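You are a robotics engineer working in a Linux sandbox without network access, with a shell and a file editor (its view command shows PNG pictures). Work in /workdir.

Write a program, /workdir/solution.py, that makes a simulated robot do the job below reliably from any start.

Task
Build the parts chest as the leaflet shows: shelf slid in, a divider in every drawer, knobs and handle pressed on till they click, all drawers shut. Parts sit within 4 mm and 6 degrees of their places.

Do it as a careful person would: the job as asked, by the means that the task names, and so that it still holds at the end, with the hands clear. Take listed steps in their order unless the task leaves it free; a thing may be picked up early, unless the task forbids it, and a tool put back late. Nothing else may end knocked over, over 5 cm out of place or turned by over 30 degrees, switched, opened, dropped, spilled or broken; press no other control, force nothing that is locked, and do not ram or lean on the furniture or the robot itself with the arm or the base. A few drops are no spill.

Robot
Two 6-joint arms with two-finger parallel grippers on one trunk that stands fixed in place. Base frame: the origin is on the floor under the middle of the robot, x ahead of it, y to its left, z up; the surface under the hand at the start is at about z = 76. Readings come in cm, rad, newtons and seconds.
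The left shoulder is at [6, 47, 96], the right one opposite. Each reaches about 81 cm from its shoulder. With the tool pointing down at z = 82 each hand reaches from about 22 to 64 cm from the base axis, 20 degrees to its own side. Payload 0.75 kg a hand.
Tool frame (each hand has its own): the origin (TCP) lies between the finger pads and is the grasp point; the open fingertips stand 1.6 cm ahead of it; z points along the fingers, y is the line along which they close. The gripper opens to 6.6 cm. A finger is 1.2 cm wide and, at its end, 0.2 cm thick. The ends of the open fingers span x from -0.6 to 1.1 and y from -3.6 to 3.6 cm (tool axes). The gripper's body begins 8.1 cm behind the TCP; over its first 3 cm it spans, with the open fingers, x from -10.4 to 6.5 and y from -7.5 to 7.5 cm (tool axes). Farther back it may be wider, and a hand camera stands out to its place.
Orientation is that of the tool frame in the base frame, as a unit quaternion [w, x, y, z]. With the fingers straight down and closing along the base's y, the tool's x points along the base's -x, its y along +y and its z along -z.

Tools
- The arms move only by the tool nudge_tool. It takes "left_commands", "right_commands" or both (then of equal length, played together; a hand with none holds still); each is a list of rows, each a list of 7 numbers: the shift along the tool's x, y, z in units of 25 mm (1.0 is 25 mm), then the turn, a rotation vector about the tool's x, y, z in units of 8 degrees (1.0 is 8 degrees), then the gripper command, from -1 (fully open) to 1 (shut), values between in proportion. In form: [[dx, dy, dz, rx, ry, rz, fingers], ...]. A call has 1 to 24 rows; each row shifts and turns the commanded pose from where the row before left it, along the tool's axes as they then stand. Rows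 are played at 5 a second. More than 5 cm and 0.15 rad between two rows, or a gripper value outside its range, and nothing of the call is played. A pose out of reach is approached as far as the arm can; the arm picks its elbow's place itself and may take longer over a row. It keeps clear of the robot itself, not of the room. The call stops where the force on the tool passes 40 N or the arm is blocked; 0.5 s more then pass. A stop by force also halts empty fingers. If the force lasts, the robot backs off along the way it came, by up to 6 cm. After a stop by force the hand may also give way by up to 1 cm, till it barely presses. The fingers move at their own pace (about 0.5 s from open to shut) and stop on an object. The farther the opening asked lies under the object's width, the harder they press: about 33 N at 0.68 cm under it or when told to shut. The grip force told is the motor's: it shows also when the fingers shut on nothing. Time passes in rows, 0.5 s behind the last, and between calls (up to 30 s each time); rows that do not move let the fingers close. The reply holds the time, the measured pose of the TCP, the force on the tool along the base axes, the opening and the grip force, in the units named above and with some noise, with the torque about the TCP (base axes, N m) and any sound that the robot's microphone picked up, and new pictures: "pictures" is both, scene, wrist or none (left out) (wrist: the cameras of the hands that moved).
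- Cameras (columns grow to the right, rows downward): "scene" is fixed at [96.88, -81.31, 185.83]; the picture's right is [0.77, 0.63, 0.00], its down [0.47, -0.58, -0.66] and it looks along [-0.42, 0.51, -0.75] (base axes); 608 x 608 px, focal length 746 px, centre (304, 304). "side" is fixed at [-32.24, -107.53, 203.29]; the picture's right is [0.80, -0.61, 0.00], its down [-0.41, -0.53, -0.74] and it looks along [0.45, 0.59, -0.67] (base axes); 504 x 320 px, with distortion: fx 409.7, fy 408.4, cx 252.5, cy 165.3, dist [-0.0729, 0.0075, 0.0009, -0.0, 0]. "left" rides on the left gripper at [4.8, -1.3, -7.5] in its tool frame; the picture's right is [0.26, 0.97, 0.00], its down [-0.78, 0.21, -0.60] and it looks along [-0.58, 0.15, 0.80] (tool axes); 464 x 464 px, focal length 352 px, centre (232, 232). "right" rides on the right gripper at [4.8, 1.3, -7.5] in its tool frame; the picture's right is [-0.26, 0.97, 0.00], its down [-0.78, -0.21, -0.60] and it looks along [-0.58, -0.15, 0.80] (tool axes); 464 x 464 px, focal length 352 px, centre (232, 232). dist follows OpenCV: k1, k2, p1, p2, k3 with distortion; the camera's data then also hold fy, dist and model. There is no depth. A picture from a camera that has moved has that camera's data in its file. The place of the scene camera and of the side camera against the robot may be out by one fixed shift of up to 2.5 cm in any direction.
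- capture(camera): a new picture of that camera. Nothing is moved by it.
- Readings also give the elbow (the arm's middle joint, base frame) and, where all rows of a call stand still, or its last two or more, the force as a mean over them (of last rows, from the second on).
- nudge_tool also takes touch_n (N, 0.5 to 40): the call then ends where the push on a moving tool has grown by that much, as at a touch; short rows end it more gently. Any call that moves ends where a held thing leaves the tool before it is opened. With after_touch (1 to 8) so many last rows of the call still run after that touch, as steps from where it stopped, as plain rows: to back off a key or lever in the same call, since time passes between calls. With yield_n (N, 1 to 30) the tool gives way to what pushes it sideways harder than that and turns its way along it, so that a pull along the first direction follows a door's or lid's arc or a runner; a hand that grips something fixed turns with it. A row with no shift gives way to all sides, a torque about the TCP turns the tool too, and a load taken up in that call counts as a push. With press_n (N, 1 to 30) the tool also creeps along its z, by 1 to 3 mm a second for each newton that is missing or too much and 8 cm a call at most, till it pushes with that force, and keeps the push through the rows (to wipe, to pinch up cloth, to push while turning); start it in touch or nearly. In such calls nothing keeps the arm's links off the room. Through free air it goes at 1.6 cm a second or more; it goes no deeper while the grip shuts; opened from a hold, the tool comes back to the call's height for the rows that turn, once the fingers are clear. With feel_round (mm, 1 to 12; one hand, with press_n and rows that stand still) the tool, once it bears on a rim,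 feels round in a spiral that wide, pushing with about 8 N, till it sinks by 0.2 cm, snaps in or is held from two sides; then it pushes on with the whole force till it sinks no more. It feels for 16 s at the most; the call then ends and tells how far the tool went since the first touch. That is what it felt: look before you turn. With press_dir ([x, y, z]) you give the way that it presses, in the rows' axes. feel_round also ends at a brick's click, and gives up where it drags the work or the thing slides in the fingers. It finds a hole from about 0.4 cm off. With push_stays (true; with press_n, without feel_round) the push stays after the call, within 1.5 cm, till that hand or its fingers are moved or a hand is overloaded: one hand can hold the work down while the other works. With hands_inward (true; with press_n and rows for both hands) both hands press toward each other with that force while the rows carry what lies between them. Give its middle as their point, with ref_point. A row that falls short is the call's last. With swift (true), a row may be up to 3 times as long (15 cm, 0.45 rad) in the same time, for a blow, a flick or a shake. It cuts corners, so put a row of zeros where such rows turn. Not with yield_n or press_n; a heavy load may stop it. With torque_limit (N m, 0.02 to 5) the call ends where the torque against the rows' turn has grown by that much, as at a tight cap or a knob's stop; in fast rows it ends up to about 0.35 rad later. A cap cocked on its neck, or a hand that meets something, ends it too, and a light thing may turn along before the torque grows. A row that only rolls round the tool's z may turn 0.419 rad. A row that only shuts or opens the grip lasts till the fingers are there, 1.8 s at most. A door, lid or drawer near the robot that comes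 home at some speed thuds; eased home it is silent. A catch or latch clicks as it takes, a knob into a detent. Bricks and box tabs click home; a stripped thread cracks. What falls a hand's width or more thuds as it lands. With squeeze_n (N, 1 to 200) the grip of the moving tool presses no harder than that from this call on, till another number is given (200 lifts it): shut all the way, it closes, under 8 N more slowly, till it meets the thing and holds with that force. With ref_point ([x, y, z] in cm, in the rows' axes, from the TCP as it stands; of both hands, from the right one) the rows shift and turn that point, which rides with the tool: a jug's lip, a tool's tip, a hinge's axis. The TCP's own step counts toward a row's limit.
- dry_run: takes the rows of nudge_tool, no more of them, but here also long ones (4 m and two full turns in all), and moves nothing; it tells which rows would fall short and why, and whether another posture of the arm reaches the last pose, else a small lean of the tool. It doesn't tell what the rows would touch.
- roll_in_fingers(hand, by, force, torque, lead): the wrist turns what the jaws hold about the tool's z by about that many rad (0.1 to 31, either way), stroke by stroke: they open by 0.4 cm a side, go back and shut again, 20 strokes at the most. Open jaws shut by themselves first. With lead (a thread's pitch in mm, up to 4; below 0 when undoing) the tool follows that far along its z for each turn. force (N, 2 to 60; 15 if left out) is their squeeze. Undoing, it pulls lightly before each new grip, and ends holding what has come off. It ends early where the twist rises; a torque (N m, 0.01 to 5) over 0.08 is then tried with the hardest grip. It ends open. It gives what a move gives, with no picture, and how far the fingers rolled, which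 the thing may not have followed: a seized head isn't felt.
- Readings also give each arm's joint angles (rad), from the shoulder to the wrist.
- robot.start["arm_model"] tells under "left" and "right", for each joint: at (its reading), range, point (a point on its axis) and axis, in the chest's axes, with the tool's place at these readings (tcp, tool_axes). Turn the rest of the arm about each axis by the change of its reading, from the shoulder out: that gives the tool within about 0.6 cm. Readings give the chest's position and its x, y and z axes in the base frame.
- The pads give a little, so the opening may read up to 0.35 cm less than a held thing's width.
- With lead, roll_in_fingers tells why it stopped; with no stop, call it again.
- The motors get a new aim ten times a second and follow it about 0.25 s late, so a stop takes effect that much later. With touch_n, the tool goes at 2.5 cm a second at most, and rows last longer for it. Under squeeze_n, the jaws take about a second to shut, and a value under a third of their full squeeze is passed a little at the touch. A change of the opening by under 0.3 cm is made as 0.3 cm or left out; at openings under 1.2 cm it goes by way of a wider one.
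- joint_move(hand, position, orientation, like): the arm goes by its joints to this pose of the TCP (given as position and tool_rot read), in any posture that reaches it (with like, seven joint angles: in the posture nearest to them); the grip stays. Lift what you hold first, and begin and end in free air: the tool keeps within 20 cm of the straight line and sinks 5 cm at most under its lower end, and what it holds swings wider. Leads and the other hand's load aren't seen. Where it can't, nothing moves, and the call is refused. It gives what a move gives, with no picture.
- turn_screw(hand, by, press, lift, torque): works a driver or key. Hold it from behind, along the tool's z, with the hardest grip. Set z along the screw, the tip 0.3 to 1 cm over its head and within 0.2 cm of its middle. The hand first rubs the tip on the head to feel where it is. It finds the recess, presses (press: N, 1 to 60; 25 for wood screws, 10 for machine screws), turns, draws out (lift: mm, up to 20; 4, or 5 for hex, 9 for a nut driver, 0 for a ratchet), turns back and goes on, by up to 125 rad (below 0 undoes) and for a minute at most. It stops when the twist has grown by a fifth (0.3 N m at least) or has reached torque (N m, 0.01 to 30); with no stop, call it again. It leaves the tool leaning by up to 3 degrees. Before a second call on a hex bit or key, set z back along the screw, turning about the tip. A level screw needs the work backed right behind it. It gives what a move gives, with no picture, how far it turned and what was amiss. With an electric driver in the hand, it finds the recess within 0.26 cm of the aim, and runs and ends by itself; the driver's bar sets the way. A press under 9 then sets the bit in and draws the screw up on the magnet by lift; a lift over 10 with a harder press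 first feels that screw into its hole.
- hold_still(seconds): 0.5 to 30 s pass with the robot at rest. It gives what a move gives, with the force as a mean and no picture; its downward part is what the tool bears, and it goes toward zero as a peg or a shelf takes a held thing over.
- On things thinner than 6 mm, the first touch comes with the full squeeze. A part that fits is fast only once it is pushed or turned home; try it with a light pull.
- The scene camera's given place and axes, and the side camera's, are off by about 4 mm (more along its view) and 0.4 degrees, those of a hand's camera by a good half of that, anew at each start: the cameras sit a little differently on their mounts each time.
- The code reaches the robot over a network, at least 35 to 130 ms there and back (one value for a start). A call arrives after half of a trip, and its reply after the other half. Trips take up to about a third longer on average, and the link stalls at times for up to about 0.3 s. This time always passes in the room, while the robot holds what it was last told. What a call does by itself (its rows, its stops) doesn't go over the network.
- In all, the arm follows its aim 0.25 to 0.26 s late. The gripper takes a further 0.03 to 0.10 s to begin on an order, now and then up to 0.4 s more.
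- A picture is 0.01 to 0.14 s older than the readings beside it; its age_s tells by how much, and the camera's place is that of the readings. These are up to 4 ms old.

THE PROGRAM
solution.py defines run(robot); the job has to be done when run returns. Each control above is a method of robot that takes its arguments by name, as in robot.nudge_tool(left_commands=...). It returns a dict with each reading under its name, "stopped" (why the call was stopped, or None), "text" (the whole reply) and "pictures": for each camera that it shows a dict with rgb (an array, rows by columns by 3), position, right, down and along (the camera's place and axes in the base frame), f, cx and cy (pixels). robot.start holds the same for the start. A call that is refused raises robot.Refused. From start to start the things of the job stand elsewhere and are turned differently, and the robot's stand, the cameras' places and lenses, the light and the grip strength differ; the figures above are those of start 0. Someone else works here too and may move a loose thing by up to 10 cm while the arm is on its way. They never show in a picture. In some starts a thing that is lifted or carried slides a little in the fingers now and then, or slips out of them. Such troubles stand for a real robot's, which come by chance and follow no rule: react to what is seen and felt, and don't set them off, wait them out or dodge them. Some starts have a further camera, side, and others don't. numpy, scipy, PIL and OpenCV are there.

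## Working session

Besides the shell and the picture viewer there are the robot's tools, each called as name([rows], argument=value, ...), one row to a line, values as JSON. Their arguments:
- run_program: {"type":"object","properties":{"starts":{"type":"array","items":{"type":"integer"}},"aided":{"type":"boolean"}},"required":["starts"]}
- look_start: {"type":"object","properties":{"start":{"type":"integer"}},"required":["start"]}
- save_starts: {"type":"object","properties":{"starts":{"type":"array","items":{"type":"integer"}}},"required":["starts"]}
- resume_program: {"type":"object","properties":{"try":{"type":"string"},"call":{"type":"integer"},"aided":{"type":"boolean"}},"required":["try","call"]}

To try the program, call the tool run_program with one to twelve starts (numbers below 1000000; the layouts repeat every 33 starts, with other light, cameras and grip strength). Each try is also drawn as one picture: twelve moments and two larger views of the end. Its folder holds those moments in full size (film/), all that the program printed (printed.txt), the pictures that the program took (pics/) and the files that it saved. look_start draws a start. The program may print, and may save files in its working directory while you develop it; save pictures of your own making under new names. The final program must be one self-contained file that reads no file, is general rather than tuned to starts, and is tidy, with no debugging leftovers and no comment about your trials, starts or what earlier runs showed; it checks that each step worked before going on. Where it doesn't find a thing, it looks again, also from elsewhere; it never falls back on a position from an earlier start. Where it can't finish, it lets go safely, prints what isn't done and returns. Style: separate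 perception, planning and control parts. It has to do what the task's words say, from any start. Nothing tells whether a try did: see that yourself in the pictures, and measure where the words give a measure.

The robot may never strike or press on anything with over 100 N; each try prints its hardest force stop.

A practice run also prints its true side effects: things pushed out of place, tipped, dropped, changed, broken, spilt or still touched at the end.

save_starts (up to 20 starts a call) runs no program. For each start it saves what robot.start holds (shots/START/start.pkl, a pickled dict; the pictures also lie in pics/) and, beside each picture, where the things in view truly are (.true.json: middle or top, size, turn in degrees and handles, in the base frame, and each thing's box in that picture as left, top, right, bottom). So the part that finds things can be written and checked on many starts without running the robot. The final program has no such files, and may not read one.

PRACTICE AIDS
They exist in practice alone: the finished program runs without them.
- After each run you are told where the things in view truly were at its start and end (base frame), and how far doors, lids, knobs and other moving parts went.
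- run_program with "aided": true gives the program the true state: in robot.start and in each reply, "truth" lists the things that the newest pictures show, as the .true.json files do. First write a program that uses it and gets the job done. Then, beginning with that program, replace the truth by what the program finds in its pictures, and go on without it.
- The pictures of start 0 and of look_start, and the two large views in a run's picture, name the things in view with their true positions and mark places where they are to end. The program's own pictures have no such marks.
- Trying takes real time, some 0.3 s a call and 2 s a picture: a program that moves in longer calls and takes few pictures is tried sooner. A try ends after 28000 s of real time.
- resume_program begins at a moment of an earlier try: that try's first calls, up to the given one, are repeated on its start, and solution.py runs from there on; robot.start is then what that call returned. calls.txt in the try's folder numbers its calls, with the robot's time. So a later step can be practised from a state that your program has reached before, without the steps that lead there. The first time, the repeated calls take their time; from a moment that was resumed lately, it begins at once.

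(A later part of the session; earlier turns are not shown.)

View /workdir/v/a.png

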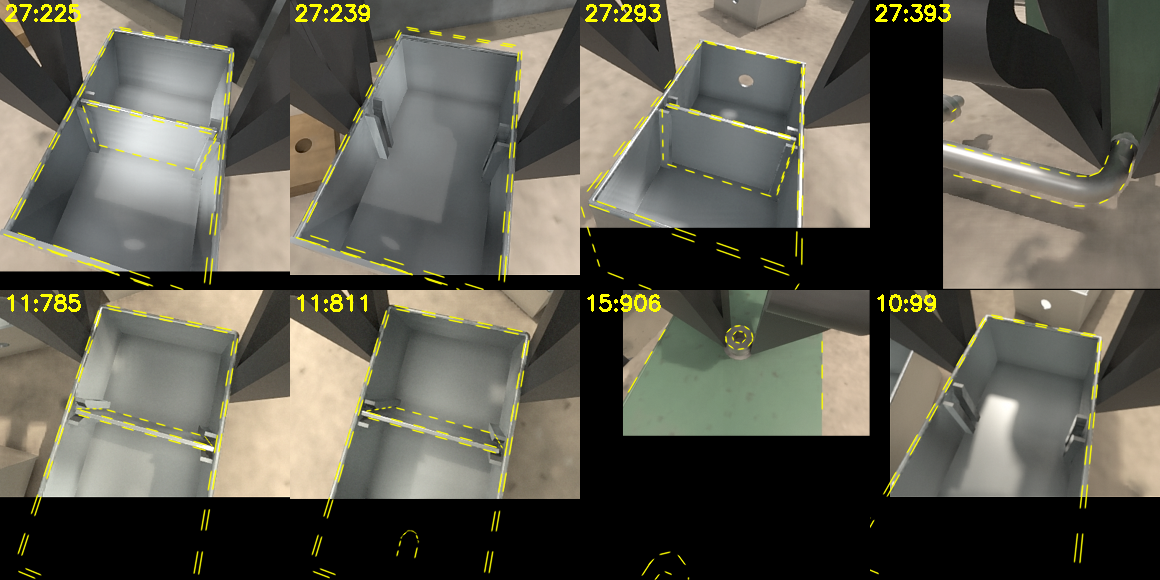

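```bash
cd /workdir/dev; wc src/*
```

```text
    17     43    313 src/00_head.py
   119    522   3671 src/10_geometry.py
   125    897   7041 src/20_kinematics.py
   185   1192   9395 src/25_shapes.py
   189   1163   9899 src/30_views.py
   198   1238  10188 src/40_edges.py
   264   1828  15129 src/45_finding.py
   120    597   5274 src/47_stock.py
    43    407   2939 src/48_closeup.py
    67    350   3397 src/50_relief.py
    90    852   5547 src/52_grips.py
   254   1573  12440 src/55_routes.py
   125    909   6684 src/57_fittings.py
    96    636   5163 src/58_stations.py
   207   1038   9058 src/60_control.py
   310   1464  14260 src/70_skills.py
   133    787   7169 src/75_docking.py
   268   1325  13556 src/80_job.py
  2810  16821 141123 total
```

```bash
cd /workdir/dev; cat src/00* src/25* src/30*
```

```text
"""Builds the parts chest: shelf, six dividers, six knobs, six drawers and the handle, in this order."""

import collections
import contextlib
import copy
import functools
import itertools
import math

import cv2
import numpy as np

cv2.setNumThreads(1)


class Failure(Exception):
    """A step did not work."""
# ---------------------------------------------------------------------------
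# The parts' shapes. A part's x runs from its front to its back, its z upward.
# ---------------------------------------------------------------------------


class Shape:
    """Solid boxes, and the edges that show in pictures, cut into short pieces.

    An edge is (start, end, radius); one with a radius is the axis of a rod whose outline shows.
    A lump is a cloud of points on a round body whose outline shows.
    """

    def __init__(self, name, boxes, edges, piece=1.0, opaque=True, lumps=()):
        self.name, self.opaque, self.lumps = name, opaque, list(lumps)
        bounds = np.sort(np.array(boxes, float).reshape(-1, 3, 2), axis=2)
        self.centres, self.halves = bounds.mean(2), np.diff(bounds, axis=2)[..., 0] / 2
        self.low, self.high = bounds[..., 0].min(0, initial=0), bounds[..., 1].max(0, initial=0)
        self.middle = (self.low + self.high) / 2
        pieces = []
        for start, end, radius in edges:
            start, end = np.array(start, float), np.array(end, float)
            count = max(1, round(np.linalg.norm(end - start) / piece))
            pieces += [np.r_[start + (end - start) * (index + 0.5) / count, (end - start) / count, side]
                       for index in range(count) for side in {radius, -radius}]
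        pieces = np.reshape(pieces, (-1, 7))
        self.points, self.spans, self.radii = pieces[:, :3], pieces[:, 3:6], pieces[:, 6]

    def underside(self):
        """Points on the bottom and round the top of the box that holds the shape."""
        xs, ys = (np.linspace(low, high, int((high - low) / 1.6) + 2) for low, high in zip(self.low, self.high[:2]))
        return np.array([(x, y, self.low[2]) for x in xs for y in ys]
                        + [(x, y, self.high[2]) for x in xs[[0, -1]] for y in ys[[0, -1]]])

    def joined(self, other, offset, marked=True):
        """This shape with another set square into it, whose edges count only if it is marked."""
        whole = copy.copy(self)
        if other.opaque:
            whole.centres = np.vstack([self.centres, other.centres + offset])
            whole.halves = np.vstack([self.halves, other.halves])
        if marked:
            whole.points = np.vstack([self.points, other.points + offset])
            whole.spans, whole.radii = np.vstack([self.spans, other.spans]), np.r_[self.radii, other.radii]
            whole.lumps = self.lumps + [lump + offset for lump in other.lumps]
        return whole


def strokes(*points, radius=0.0):
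    return [(start, end, radius) for start, end in zip(points, points[1:])]


def loop(*points):
    return strokes(*points, points[0])


def level_loop(x0, x1, half_width, z):
    return loop((x0, -half_width, z), (x1, -half_width, z), (x1, half_width, z), (x0, half_width, z))


def circle(centre, radius, u, v, count=10):
    reach = radius * (1 + 3.3 / count ** 2)
    return loop(*[centre + reach * (math.cos(angle) * u + math.sin(angle) * v)
                  for angle in np.arange(count) * 2 * math.pi / count])


def lathed(*profile):
    return np.array([(x, radius * math.cos(angle), radius * math.sin(angle))
                     for x, radius in profile for angle in np.arange(0, 360, 15) * DEG])


def both_sides(edges):
    flip = np.array([1, -1, 1])
    return edges + [(start * flip, end * flip, radius) for start, end, radius in edges]


def block_edges(half_depth, half_width, height):
    return (level_loop(-half_depth, half_depth, half_width, height)
            + level_loop(-half_depth, half_depth, half_width, 0)
            + both_sides([((x, half_width, 0), (x, half_width, height), 0.0)
                          for x in (-half_depth, half_depth)]))


def paired(x0, x1, y0, y1, z0, z1):
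    return [(x0, x1, y0, y1, z0, z1), (x0, x1, -y0, -y1, z0, z1)]


def block(name, half_depth, half_width, height):
    return Shape(name, [(-half_depth, half_depth, -half_width, half_width, 0, height)],
                 block_edges(half_depth, half_width, height))


CASE_FRONT, CASE_FLOOR, CASE_LEDGE, CASE_TOP, SOCKET_TOP = -4.45, 1.35, 5.48, 9.85, 10.7
BAY_PITCH, SOCKET_Y = 5.58, 4.0
SHELF_PLATE, RIB_Y, RIB_TOP = 0.12, 2.79, 1.5
SILL_EDGES = ([edge for z in (1.23, CASE_FLOOR) for edge in strokes((-4.45, -8.35, z), (-4.45, 8.35, z))]
              + both_sides([((-4.33, y, CASE_FLOOR), (-4.33, y, 2.73), 0.0) for y in (2.73, 2.85)]))
CASE = Shape(
    "case",
    [(-4.45, 4.45, -8.5, 8.5, 0, CASE_FLOOR), (-4.45, 4.45, -8.5, 8.5, 9.72, CASE_TOP),
     (4.3, 4.45, -8.5, 8.5, 0, CASE_TOP), *paired(-4.45, 4.45, 8.35, 8.5, 0, CASE_TOP),
     *paired(-0.55, 0.55, 3.45, 4.55, CASE_TOP, SOCKET_TOP)],
    block_edges(4.45, 8.5, CASE_TOP) + SILL_EDGES + strokes((-4.45, -8.35, 9.72), (-4.45, 8.35, 9.72))
    + both_sides(circle((0, SOCKET_Y, SOCKET_TOP), 0.7, X, Y, 8) + circle((0, SOCKET_Y, SOCKET_TOP), 0.35, X, Y, 6)
                 + strokes((0, SOCKET_Y, 10.0), (0, SOCKET_Y, 10.65), radius=0.7)),
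    piece=1.4)

SHELF = Shape(
    "shelf",
    [(-4.2, 4.2, -8.2, 8.2, 0, SHELF_PLATE), *paired(-4.2, 4.2, 2.72, 2.84, 0, RIB_TOP)],
    both_sides(strokes((-4.2, 0, SHELF_PLATE), (-4.2, 7.95, SHELF_PLATE), (-3.6, 8.2, SHELF_PLATE),
                       (3.6, 8.2, SHELF_PLATE), (4.2, 7.95, SHELF_PLATE), (4.2, 0, SHELF_PLATE))
               + strokes((-4.2, 2.72, SHELF_PLATE), (-4.2, 2.72, RIB_TOP), (4.2, 2.72, RIB_TOP),
                         (4.2, 2.72, SHELF_PLATE))
               + strokes((-4.2, 0, 0), (-4.2, 7.95, 0)) + strokes((4.2, 0, 0), (4.2, 7.95, 0))
               + strokes((-4.2, 2.84, SHELF_PLATE), (-4.2, 2.84, RIB_TOP), (4.2, 2.84, RIB_TOP),
                         (4.2, 2.84, SHELF_PLATE))),
    piece=1.3)

DRAWER_END, DRAWER_SIDE, DRAWER_TOP, DRAWER_WALL = 4.16, 2.52, 3.6, 0.12
GROOVE = np.array([0.3, 0.0, DRAWER_WALL])
HOLE = np.array([-DRAWER_END, 0.0, 1.8])
DRAWER = Shape(
    "drawer",
    [(-4.16, 4.16, -2.52, 2.52, 0, 0.12), (-4.16, -4.04, -2.6, 2.6, 0, 3.6), (4.04, 4.16, -2.52, 2.52, 0, 3.6),
     *paired(-4.16, 4.16, 2.4, 2.52, 0, 3.6)],
    [edge for x, y in ((-DRAWER_END, 2.6), (DRAWER_END, DRAWER_SIDE))
     for edge in loop((x, -y, 0), (x, y, 0), (x, y, DRAWER_TOP), (x, -y, DRAWER_TOP))]
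    + both_sides([((-4.04, DRAWER_SIDE, z), (DRAWER_END, DRAWER_SIDE, z), 0.0) for z in (0, DRAWER_TOP)])
    + level_loop(-4.04, 4.04, 2.4, DRAWER_TOP) + circle(HOLE, 0.38, Y, Z, 8))

DIVIDER_TOP = 3.2
DIVIDER = Shape(
    "divider",
    [(-0.08, 0.08, -2.35, 2.35, 0, DIVIDER_TOP)],
    [edge for x in (-0.08, 0.08) for edge in loop((x, -2.35, 0), (x, 2.35, 0), (x, 2.35, 3.2), (x, -2.35, 3.2))],
    piece=0.8)

KNOB_RADIUS, KNOB_LENGTH, PIN_LENGTH = 0.8, 1.6, 0.8
KNOB = Shape(
    "knob", [(-KNOB_LENGTH, 0, -0.8, 0.8, -0.8, 0.8), (0, PIN_LENGTH, -0.3, 0.3, -0.3, 0.3)], [], opaque=False,
    lumps=[lathed((-1.6, 0.66), (-1.53, 0.76), (-1.4, 0.81), (-1.0, 0.82), (-0.55, 0.81), (0, 0.68)),
           lathed((0, 0.31), (0.3, 0.31), (0.6, 0.31), (0.8, 0.18))])

WIRE_RADIUS, COLLAR_RADIUS, BAR_Z, HANDLE_PIN = 0.46, 0.61, 2.55, 0.7
HANDLE = Shape(
    "handle",
    [(-0.46, 0.46, -4.3, 4.3, 2.1, 3.0), *paired(-0.5, 0.5, 3.5, 4.5, 0, 2.6),
     *paired(-0.28, 0.28, 3.72, 4.28, -HANDLE_PIN, 0)],
    both_sides(strokes((0, 0, BAR_Z), (0, 2.8, BAR_Z), (0, 3.4, 2.39), (0, 3.84, 1.95), (0, 4, 1.35), (0, 4, 0.4),
                       radius=WIRE_RADIUS)
               + strokes((0, 4, 0.3), (0, 4, 0), radius=COLLAR_RADIUS)
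               + strokes((0, 4, -0.05), (0, 4, -0.5), radius=0.28)),
    piece=0.7, opaque=False)
HANDLE_LYING, HANDLE_STANDING = pose((BAR_Z, 0, 0.62), rot_y(-93.5 * DEG)), pose(Z * HANDLE_PIN)

CASE_MARKS = Shape(
    "floor and ribs", [],
    SILL_EDGES + both_sides(strokes((-4.3, RIB_Y, 2.73), (3.0, RIB_Y, 2.73))
                            + strokes((-4.3, 8.35, CASE_FLOOR), (3.0, 8.35, CASE_FLOOR))), opaque=False)
DRAWER_MARKS = Shape(
    "hole and groove", [],
    circle(HOLE, 0.38, Y, Z, 10)
    + both_sides([((x, y, 0.6), (x, y, 3.2), 0.0) for x, y in ((0.44, 2.05), (0.72, 2.05), (0.72, 2.4))]),
    opaque=False)

RACK = block("rack", 3.2, 10.1, 1.6)
SLOTS = [pose((0, y, 0.8), rot_z(math.pi / 2)) for y in 3.2 * np.arange(-2.5, 3)]
LONG_STRIP = block("long strip", 2.0, 11.75, 1.2)
SHORT_STRIP = block("short strip", 2.0, 5.5, 1.2)
REST = Shape("rest", [*paired(-4.0, 4.0, 4.3, 5.8, 0, 1.6), (-1.2, 1.2, -4.3, 4.3, 0, 0.8)],
             both_sides(loop((-4, 4.3, 1.6), (4, 4.3, 1.6), (4, 5.8, 1.6), (-4, 5.8, 1.6))))
LEAFLET_LEAN = 22 * DEG
LEAFLET = Shape("leaflet", [(0, 8, -21, 21, -1, 30.6)],
                loop((0, -21, 0.4), (0, 21, 0.4), (0, 21, 30.6), (0, -21, 30.6)), piece=2.5, opaque=False)


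@functools.lru_cache
def hand_shape(opening):
    """A hand as it hides things from the other hand's camera."""
    depths = np.array([1.6, 0.6, -0.6, -2.0, -3.6, -7.7])
    low, high, inner, outer = (np.interp(-depths, -FINGER[:, 0], column) for column in FINGER.T[1:])
    fingers = [box for k in range(1, len(depths)) for box in paired(
        low[k] - 0.1, high[k] + 0.1, opening / 2 + inner[k - 1], opening / 2 + outer[k] + 0.1, depths[k], depths[k - 1])]
    return Shape("hand", fingers + [(-3.9, 2.3, -7.7, 7.7, -10.4, -7.6), (2, 6.7, -3, 3, -10, -7.2),
                                    (-12, -3, -3.2, 3.2, -14.3, -9.5), (-4.1, 3, -3.2, 3.2, -23, -10)], [])
# ---------------------------------------------------------------------------
# Perception: pictures and self-calibration
# ---------------------------------------------------------------------------


STUFFS = ("bench", "steel", "wood", "red", "green")


class View:
    """One picture of a hand's camera; its place and colours follow that arm's calibration."""

    def __init__(self, picture, arm, motors, opening):
        self.rgb = picture["rgb"]
        self.focal = picture["f"]
        self.centre = np.array([picture["cx"], picture["cy"]]) - 0.5
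        self.arm, self.motors, self.opening = arm, motors, opening
        self.update()

    def update(self):
        self.tool = self.arm.forward(self.motors + self.arm.offsets)
        self.camera = self.tool @ self.arm.mount

    def tones(self):
        """Lightness, warmth and greenness on a log scale, in which a change counts alike in light and shade."""
        balanced = cv2.transform(self.rgb.astype(np.float32), np.c_[np.diag(1 / self.arm.bench_colour), [16] * 3])
        logs = cv2.log(cv2.GaussianBlur(balanced, (0, 0), 0.7))
        return cv2.transform(logs, np.array([[1 / 3, 1 / 3, 1 / 3], [1.5, 0, -1.5], [-1, 2, -1]]))

    def stuffs(self):
        """For each stuff, how much each pixel looks like it, from 0 to 255."""
        light, warm, green = cv2.split(cv2.blur(self.tones, (3, 3)))
        leafy = ramp(green, 0.09, 0.17) * ramp(warm, 0.1, -0.05)
        layers = (ramp(np.abs(warm), 0.17, 0.1) * ramp(np.abs(green), 0.07, 0.04) * ramp(light, 3.7, 4.1),
                  ramp(warm, -0.1, -0.3) * (1 - leafy), ramp(warm, 0.2, 0.4) * ramp(green, -0.12, -0.02),
                  ramp(green, -0.15, -0.35), leafy)
        return {name: (255 * layer).astype(np.uint8) for name, layer in zip(STUFFS, layers)}

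    def clear(self):
        """The pixels that the hand's own fingers leave free."""
        mask = np.ones(self.rgb.shape[:2], np.uint8)
        for side, index in itertools.product((1, -1), range(len(FINGER) - 1)):
            corners = np.vstack([finger_corners(FINGER[index + k], self.opening, side) for k in (0, 1)])
            pixels, depths = self.project(apply(self.tool, corners))
            hull = cv2.convexHull(np.clip(pixels[depths > 0.2], -9000, 9000).astype(np.int32))
            cv2.fillConvexPoly(mask, hull, 0)
        return cv2.erode(mask, np.ones((9, 9), np.uint8), borderValue=0)

    def sample(self, image, points):
        cells = np.clip(self.project(points)[0] + 0.5, 0, np.array(image.shape[1::-1]) - 1).astype(int)
        return image[cells[..., 1], cells[..., 0]]

    def shows(self, points):
        return (self.project(points)[1] > 1) & (self.sample(self.clear, points) > 0)

    def shows_in_hand(self, points):
        """Which points lie between the fingers with neither finger before them."""
        local, eye = apply(inverse(self.tool), points), self.arm.mount[:3, 3]
        x, y, z = (local + np.linspace(0.01, 0.6, 25)[:, None, None] * (eye - local)).T
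        low, high, inner, _ = (np.interp(-z, -FINGER[:, 0], column) for column in FINGER.T[1:])
        blocked = (z < 1.7) & (x > low - 0.1) & (x < high + 0.1) & (np.abs(y) > self.opening / 2 + inner - 0.02)
        return (np.abs(local[:, 1]) < self.opening / 2 + 0.3) & (np.abs(local[:, 2]) < 5) & ~blocked.any(1)

    def project(self, points):
        """Pixels and depths of points in the base frame."""
        local = (np.asarray(points, float) - self.camera[:3, 3]) @ self.camera[:3, :3]
        depth = local[..., 2]
        return local[..., :2] / np.maximum(depth, 1e-3)[..., None] * self.focal + self.centre, depth

    def rays(self, pixels):
        flat = (np.asarray(pixels, float) - self.centre) / self.focal
        return flat @ self.camera[:3, :2].T + self.camera[:3, 2]

    def on_level(self, pixels, z):
        rays = self.rays(pixels)
        return self.camera[:3, 3] + rays * ((z - self.camera[2, 3]) / np.minimum(rays[..., 2:], -1e-3))

    def level_homography(self, corner, cell, z):
        """From the cells of a level grid (columns along x, rows along y) to pixels."""
        lens = np.array([[self.focal, 0, self.centre[0]], [0, self.focal, self.centre[1]], [0, 0, 1]])
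        origin = np.array([corner[0], corner[1], z]) - self.camera[:3, 3]
        return lens @ self.camera[:3, :3].T @ np.c_[X * cell, Y * cell, origin]


def warp(image, homography, size):
    return cv2.warpPerspective(image, homography, size, flags=cv2.INTER_LINEAR | cv2.WARP_INVERSE_MAP)


def bench_colour(views):
    """The bench's colour in one camera's pictures: the commonest among the bright pixels."""
    pixels = np.vstack([view.rgb[::6, ::6][view.clear[::6, ::6] > 0] for view in views]).astype(float)
    logs = np.log(pixels[(pixels.mean(1) > 90) & (pixels.max(1) < 250)] + 1)
    logs -= logs.mean(1, keepdims=True)
    colour = np.median(logs, axis=0)
    for _ in range(5):
        colour = logs[np.linalg.norm(logs - colour, axis=1) < 0.05].mean(0)
    return np.exp(colour)


def bench_features(view, cell=0.1, size=520):
    """Pixels, places and descriptors of the specks on the bench, found in a view from straight above."""
    middle = view.on_level(view.centre, TABLE_Z)[:2]
    corner = middle - cell * size / 2
    corner[0] = max(corner[0], 35.0)
    homography = view.level_homography(corner, cell, TABLE_Z)
    grey = cv2.cvtColor(view.rgb, cv2.COLOR_RGB2GRAY)
    top = warp(grey, homography, (size, size))
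    mask = cv2.erode((top > 0.4 * np.percentile(grey, 80)).astype(np.uint8), np.ones((9, 9), np.uint8))
    keys, descriptors = cv2.SIFT_create(900, contrastThreshold=0.008).detectAndCompute(top, mask)
    if descriptors is None:
        return np.zeros((0, 2)), np.zeros((0, 2)), np.zeros((0, 128), np.float32)
    cells = np.array([key.pt for key in keys]) - 0.25
    places = corner + cells * cell
    near = np.linalg.norm(places - view.camera[:2, 3], axis=1) < 1.7 * (view.camera[2, 3] - TABLE_Z)
    return cv2.perspectiveTransform(cells[None], homography)[0][near], places[near], descriptors[near]


def match_features(first, second, reach=7.0):
    """Indices of the features that two views share on one plane."""
    (_, places_a, a), (_, places_b, b) = first, second
    if min(len(a), len(b)) < 12:
        return None
    keep_a = np.flatnonzero(np.all((places_a > places_b.min(0) - 3) & (places_a < places_b.max(0) + 3), 1))
    keep_b = np.flatnonzero(np.all((places_b > places_a.min(0) - 3) & (places_b < places_a.max(0) + 3), 1))
    if min(len(keep_a), len(keep_b)) < 30:
        return None
    pairs = np.array([(keep_a[best.queryIdx], keep_b[best.trainIdx])
                      for best, other in cv2.BFMatcher().knnMatch(a[keep_a], b[keep_b], 2)
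                      if best.distance < 0.8 * other.distance], int).reshape(-1, 2)
    pairs = pairs[np.linalg.norm(places_a[pairs[:, 0]] - places_b[pairs[:, 1]], axis=1) < reach]
    if len(pairs) < 10:
        return None
    _, agree = cv2.findHomography(places_a[pairs[:, 0]], places_b[pairs[:, 1]], cv2.RANSAC, 0.2)
    return pairs[agree.ravel() > 0] if agree is not None and agree.sum() >= 10 else None


def bench_point_slopes(view, pixels):
    """Where pixels meet the bench, how that moves with the arm's calibration, and how far off it is."""
    eye = view.camera[:3, 3]
    points = view.on_level(pixels, TABLE_Z)
    rays = points - eye
    twists = np.zeros((6, 12))
    twists[:, :6] = view.arm.jacobian(view.motors + view.arm.offsets, eye)
    twists[:3, 6:9] = twists[3:, 9:] = view.tool[:3, :3]
    moves = twists[:3].T + cross(twists[3:].T[None], rays[:, None])
    slopes = moves[..., :2] - moves[..., 2:] * (rays[:, :2] / rays[:, 2:])[:, None]
    return points[:, :2], slopes.transpose(0, 2, 1), np.sum(rays ** 2, 1) / -rays[:, 2]


def calibrate(arms, views):
    """Finds both arms' joint offsets and camera mounts so that their views of the bench agree.

    Returns the typical disagreement that is left, in cm, and the number of agreeing points.
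    """
    features = [bench_features(view) for view in views]
    links = []
    for i, j in itertools.combinations(range(len(views)), 2):
        pairs = match_features(features[i], features[j])
        if pairs is not None:
            links.append((i, j, features[i][0][pairs[:, 0]], features[j][0][pairs[:, 1]]))
    if not links:
        return math.inf, 0
    spread = np.tile(np.r_[np.array([1.5, 0.6, 0.8, 3, 3, 4]) * DEG, [0.25] * 3, [0.2 * DEG] * 3], 2)
    values = np.concatenate([arms[side].calibration for side in SIDES])
    for step in range(16):
        normal, pull, gaps = np.diag(spread ** -2.0), -values / spread ** 2, []
        for i, j, pixels_i, pixels_j in links:
            rows, miss, distance = np.zeros((len(pixels_i), 2, 24)), 0.0, 0.0
            for view, pixels, sign in ((views[i], pixels_i, 1), (views[j], pixels_j, -1)):
                points, slopes, far = bench_point_slopes(view, pixels)
                first = 12 * SIDES.index(view.arm.side)
                rows[:, :, first:first + 12] += sign * slopes
                miss, distance = miss + sign * points, distance + far
            gap = np.linalg.norm(miss, axis=1)
            noise = max(0.001, 0.04 * 0.6 ** step) * distance
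            weights = np.repeat(1 / (noise ** 2 + gap ** 2) / (1 + len(gap) / 25), 2)
            rows = rows.reshape(-1, 24)
            normal += rows.T @ (rows * weights[:, None])
            pull -= rows.T @ (weights * miss.ravel())
            gaps.append(gap)
        values = values + np.linalg.solve(normal, pull)
        for index, side in enumerate(SIDES):
            arms[side].set_calibration(values[12 * index:12 * index + 12])
        for view in views:
            view.update()
    gaps = np.concatenate(gaps)
    return float(np.median(gaps)), int(np.sum(gaps < 0.15))
```

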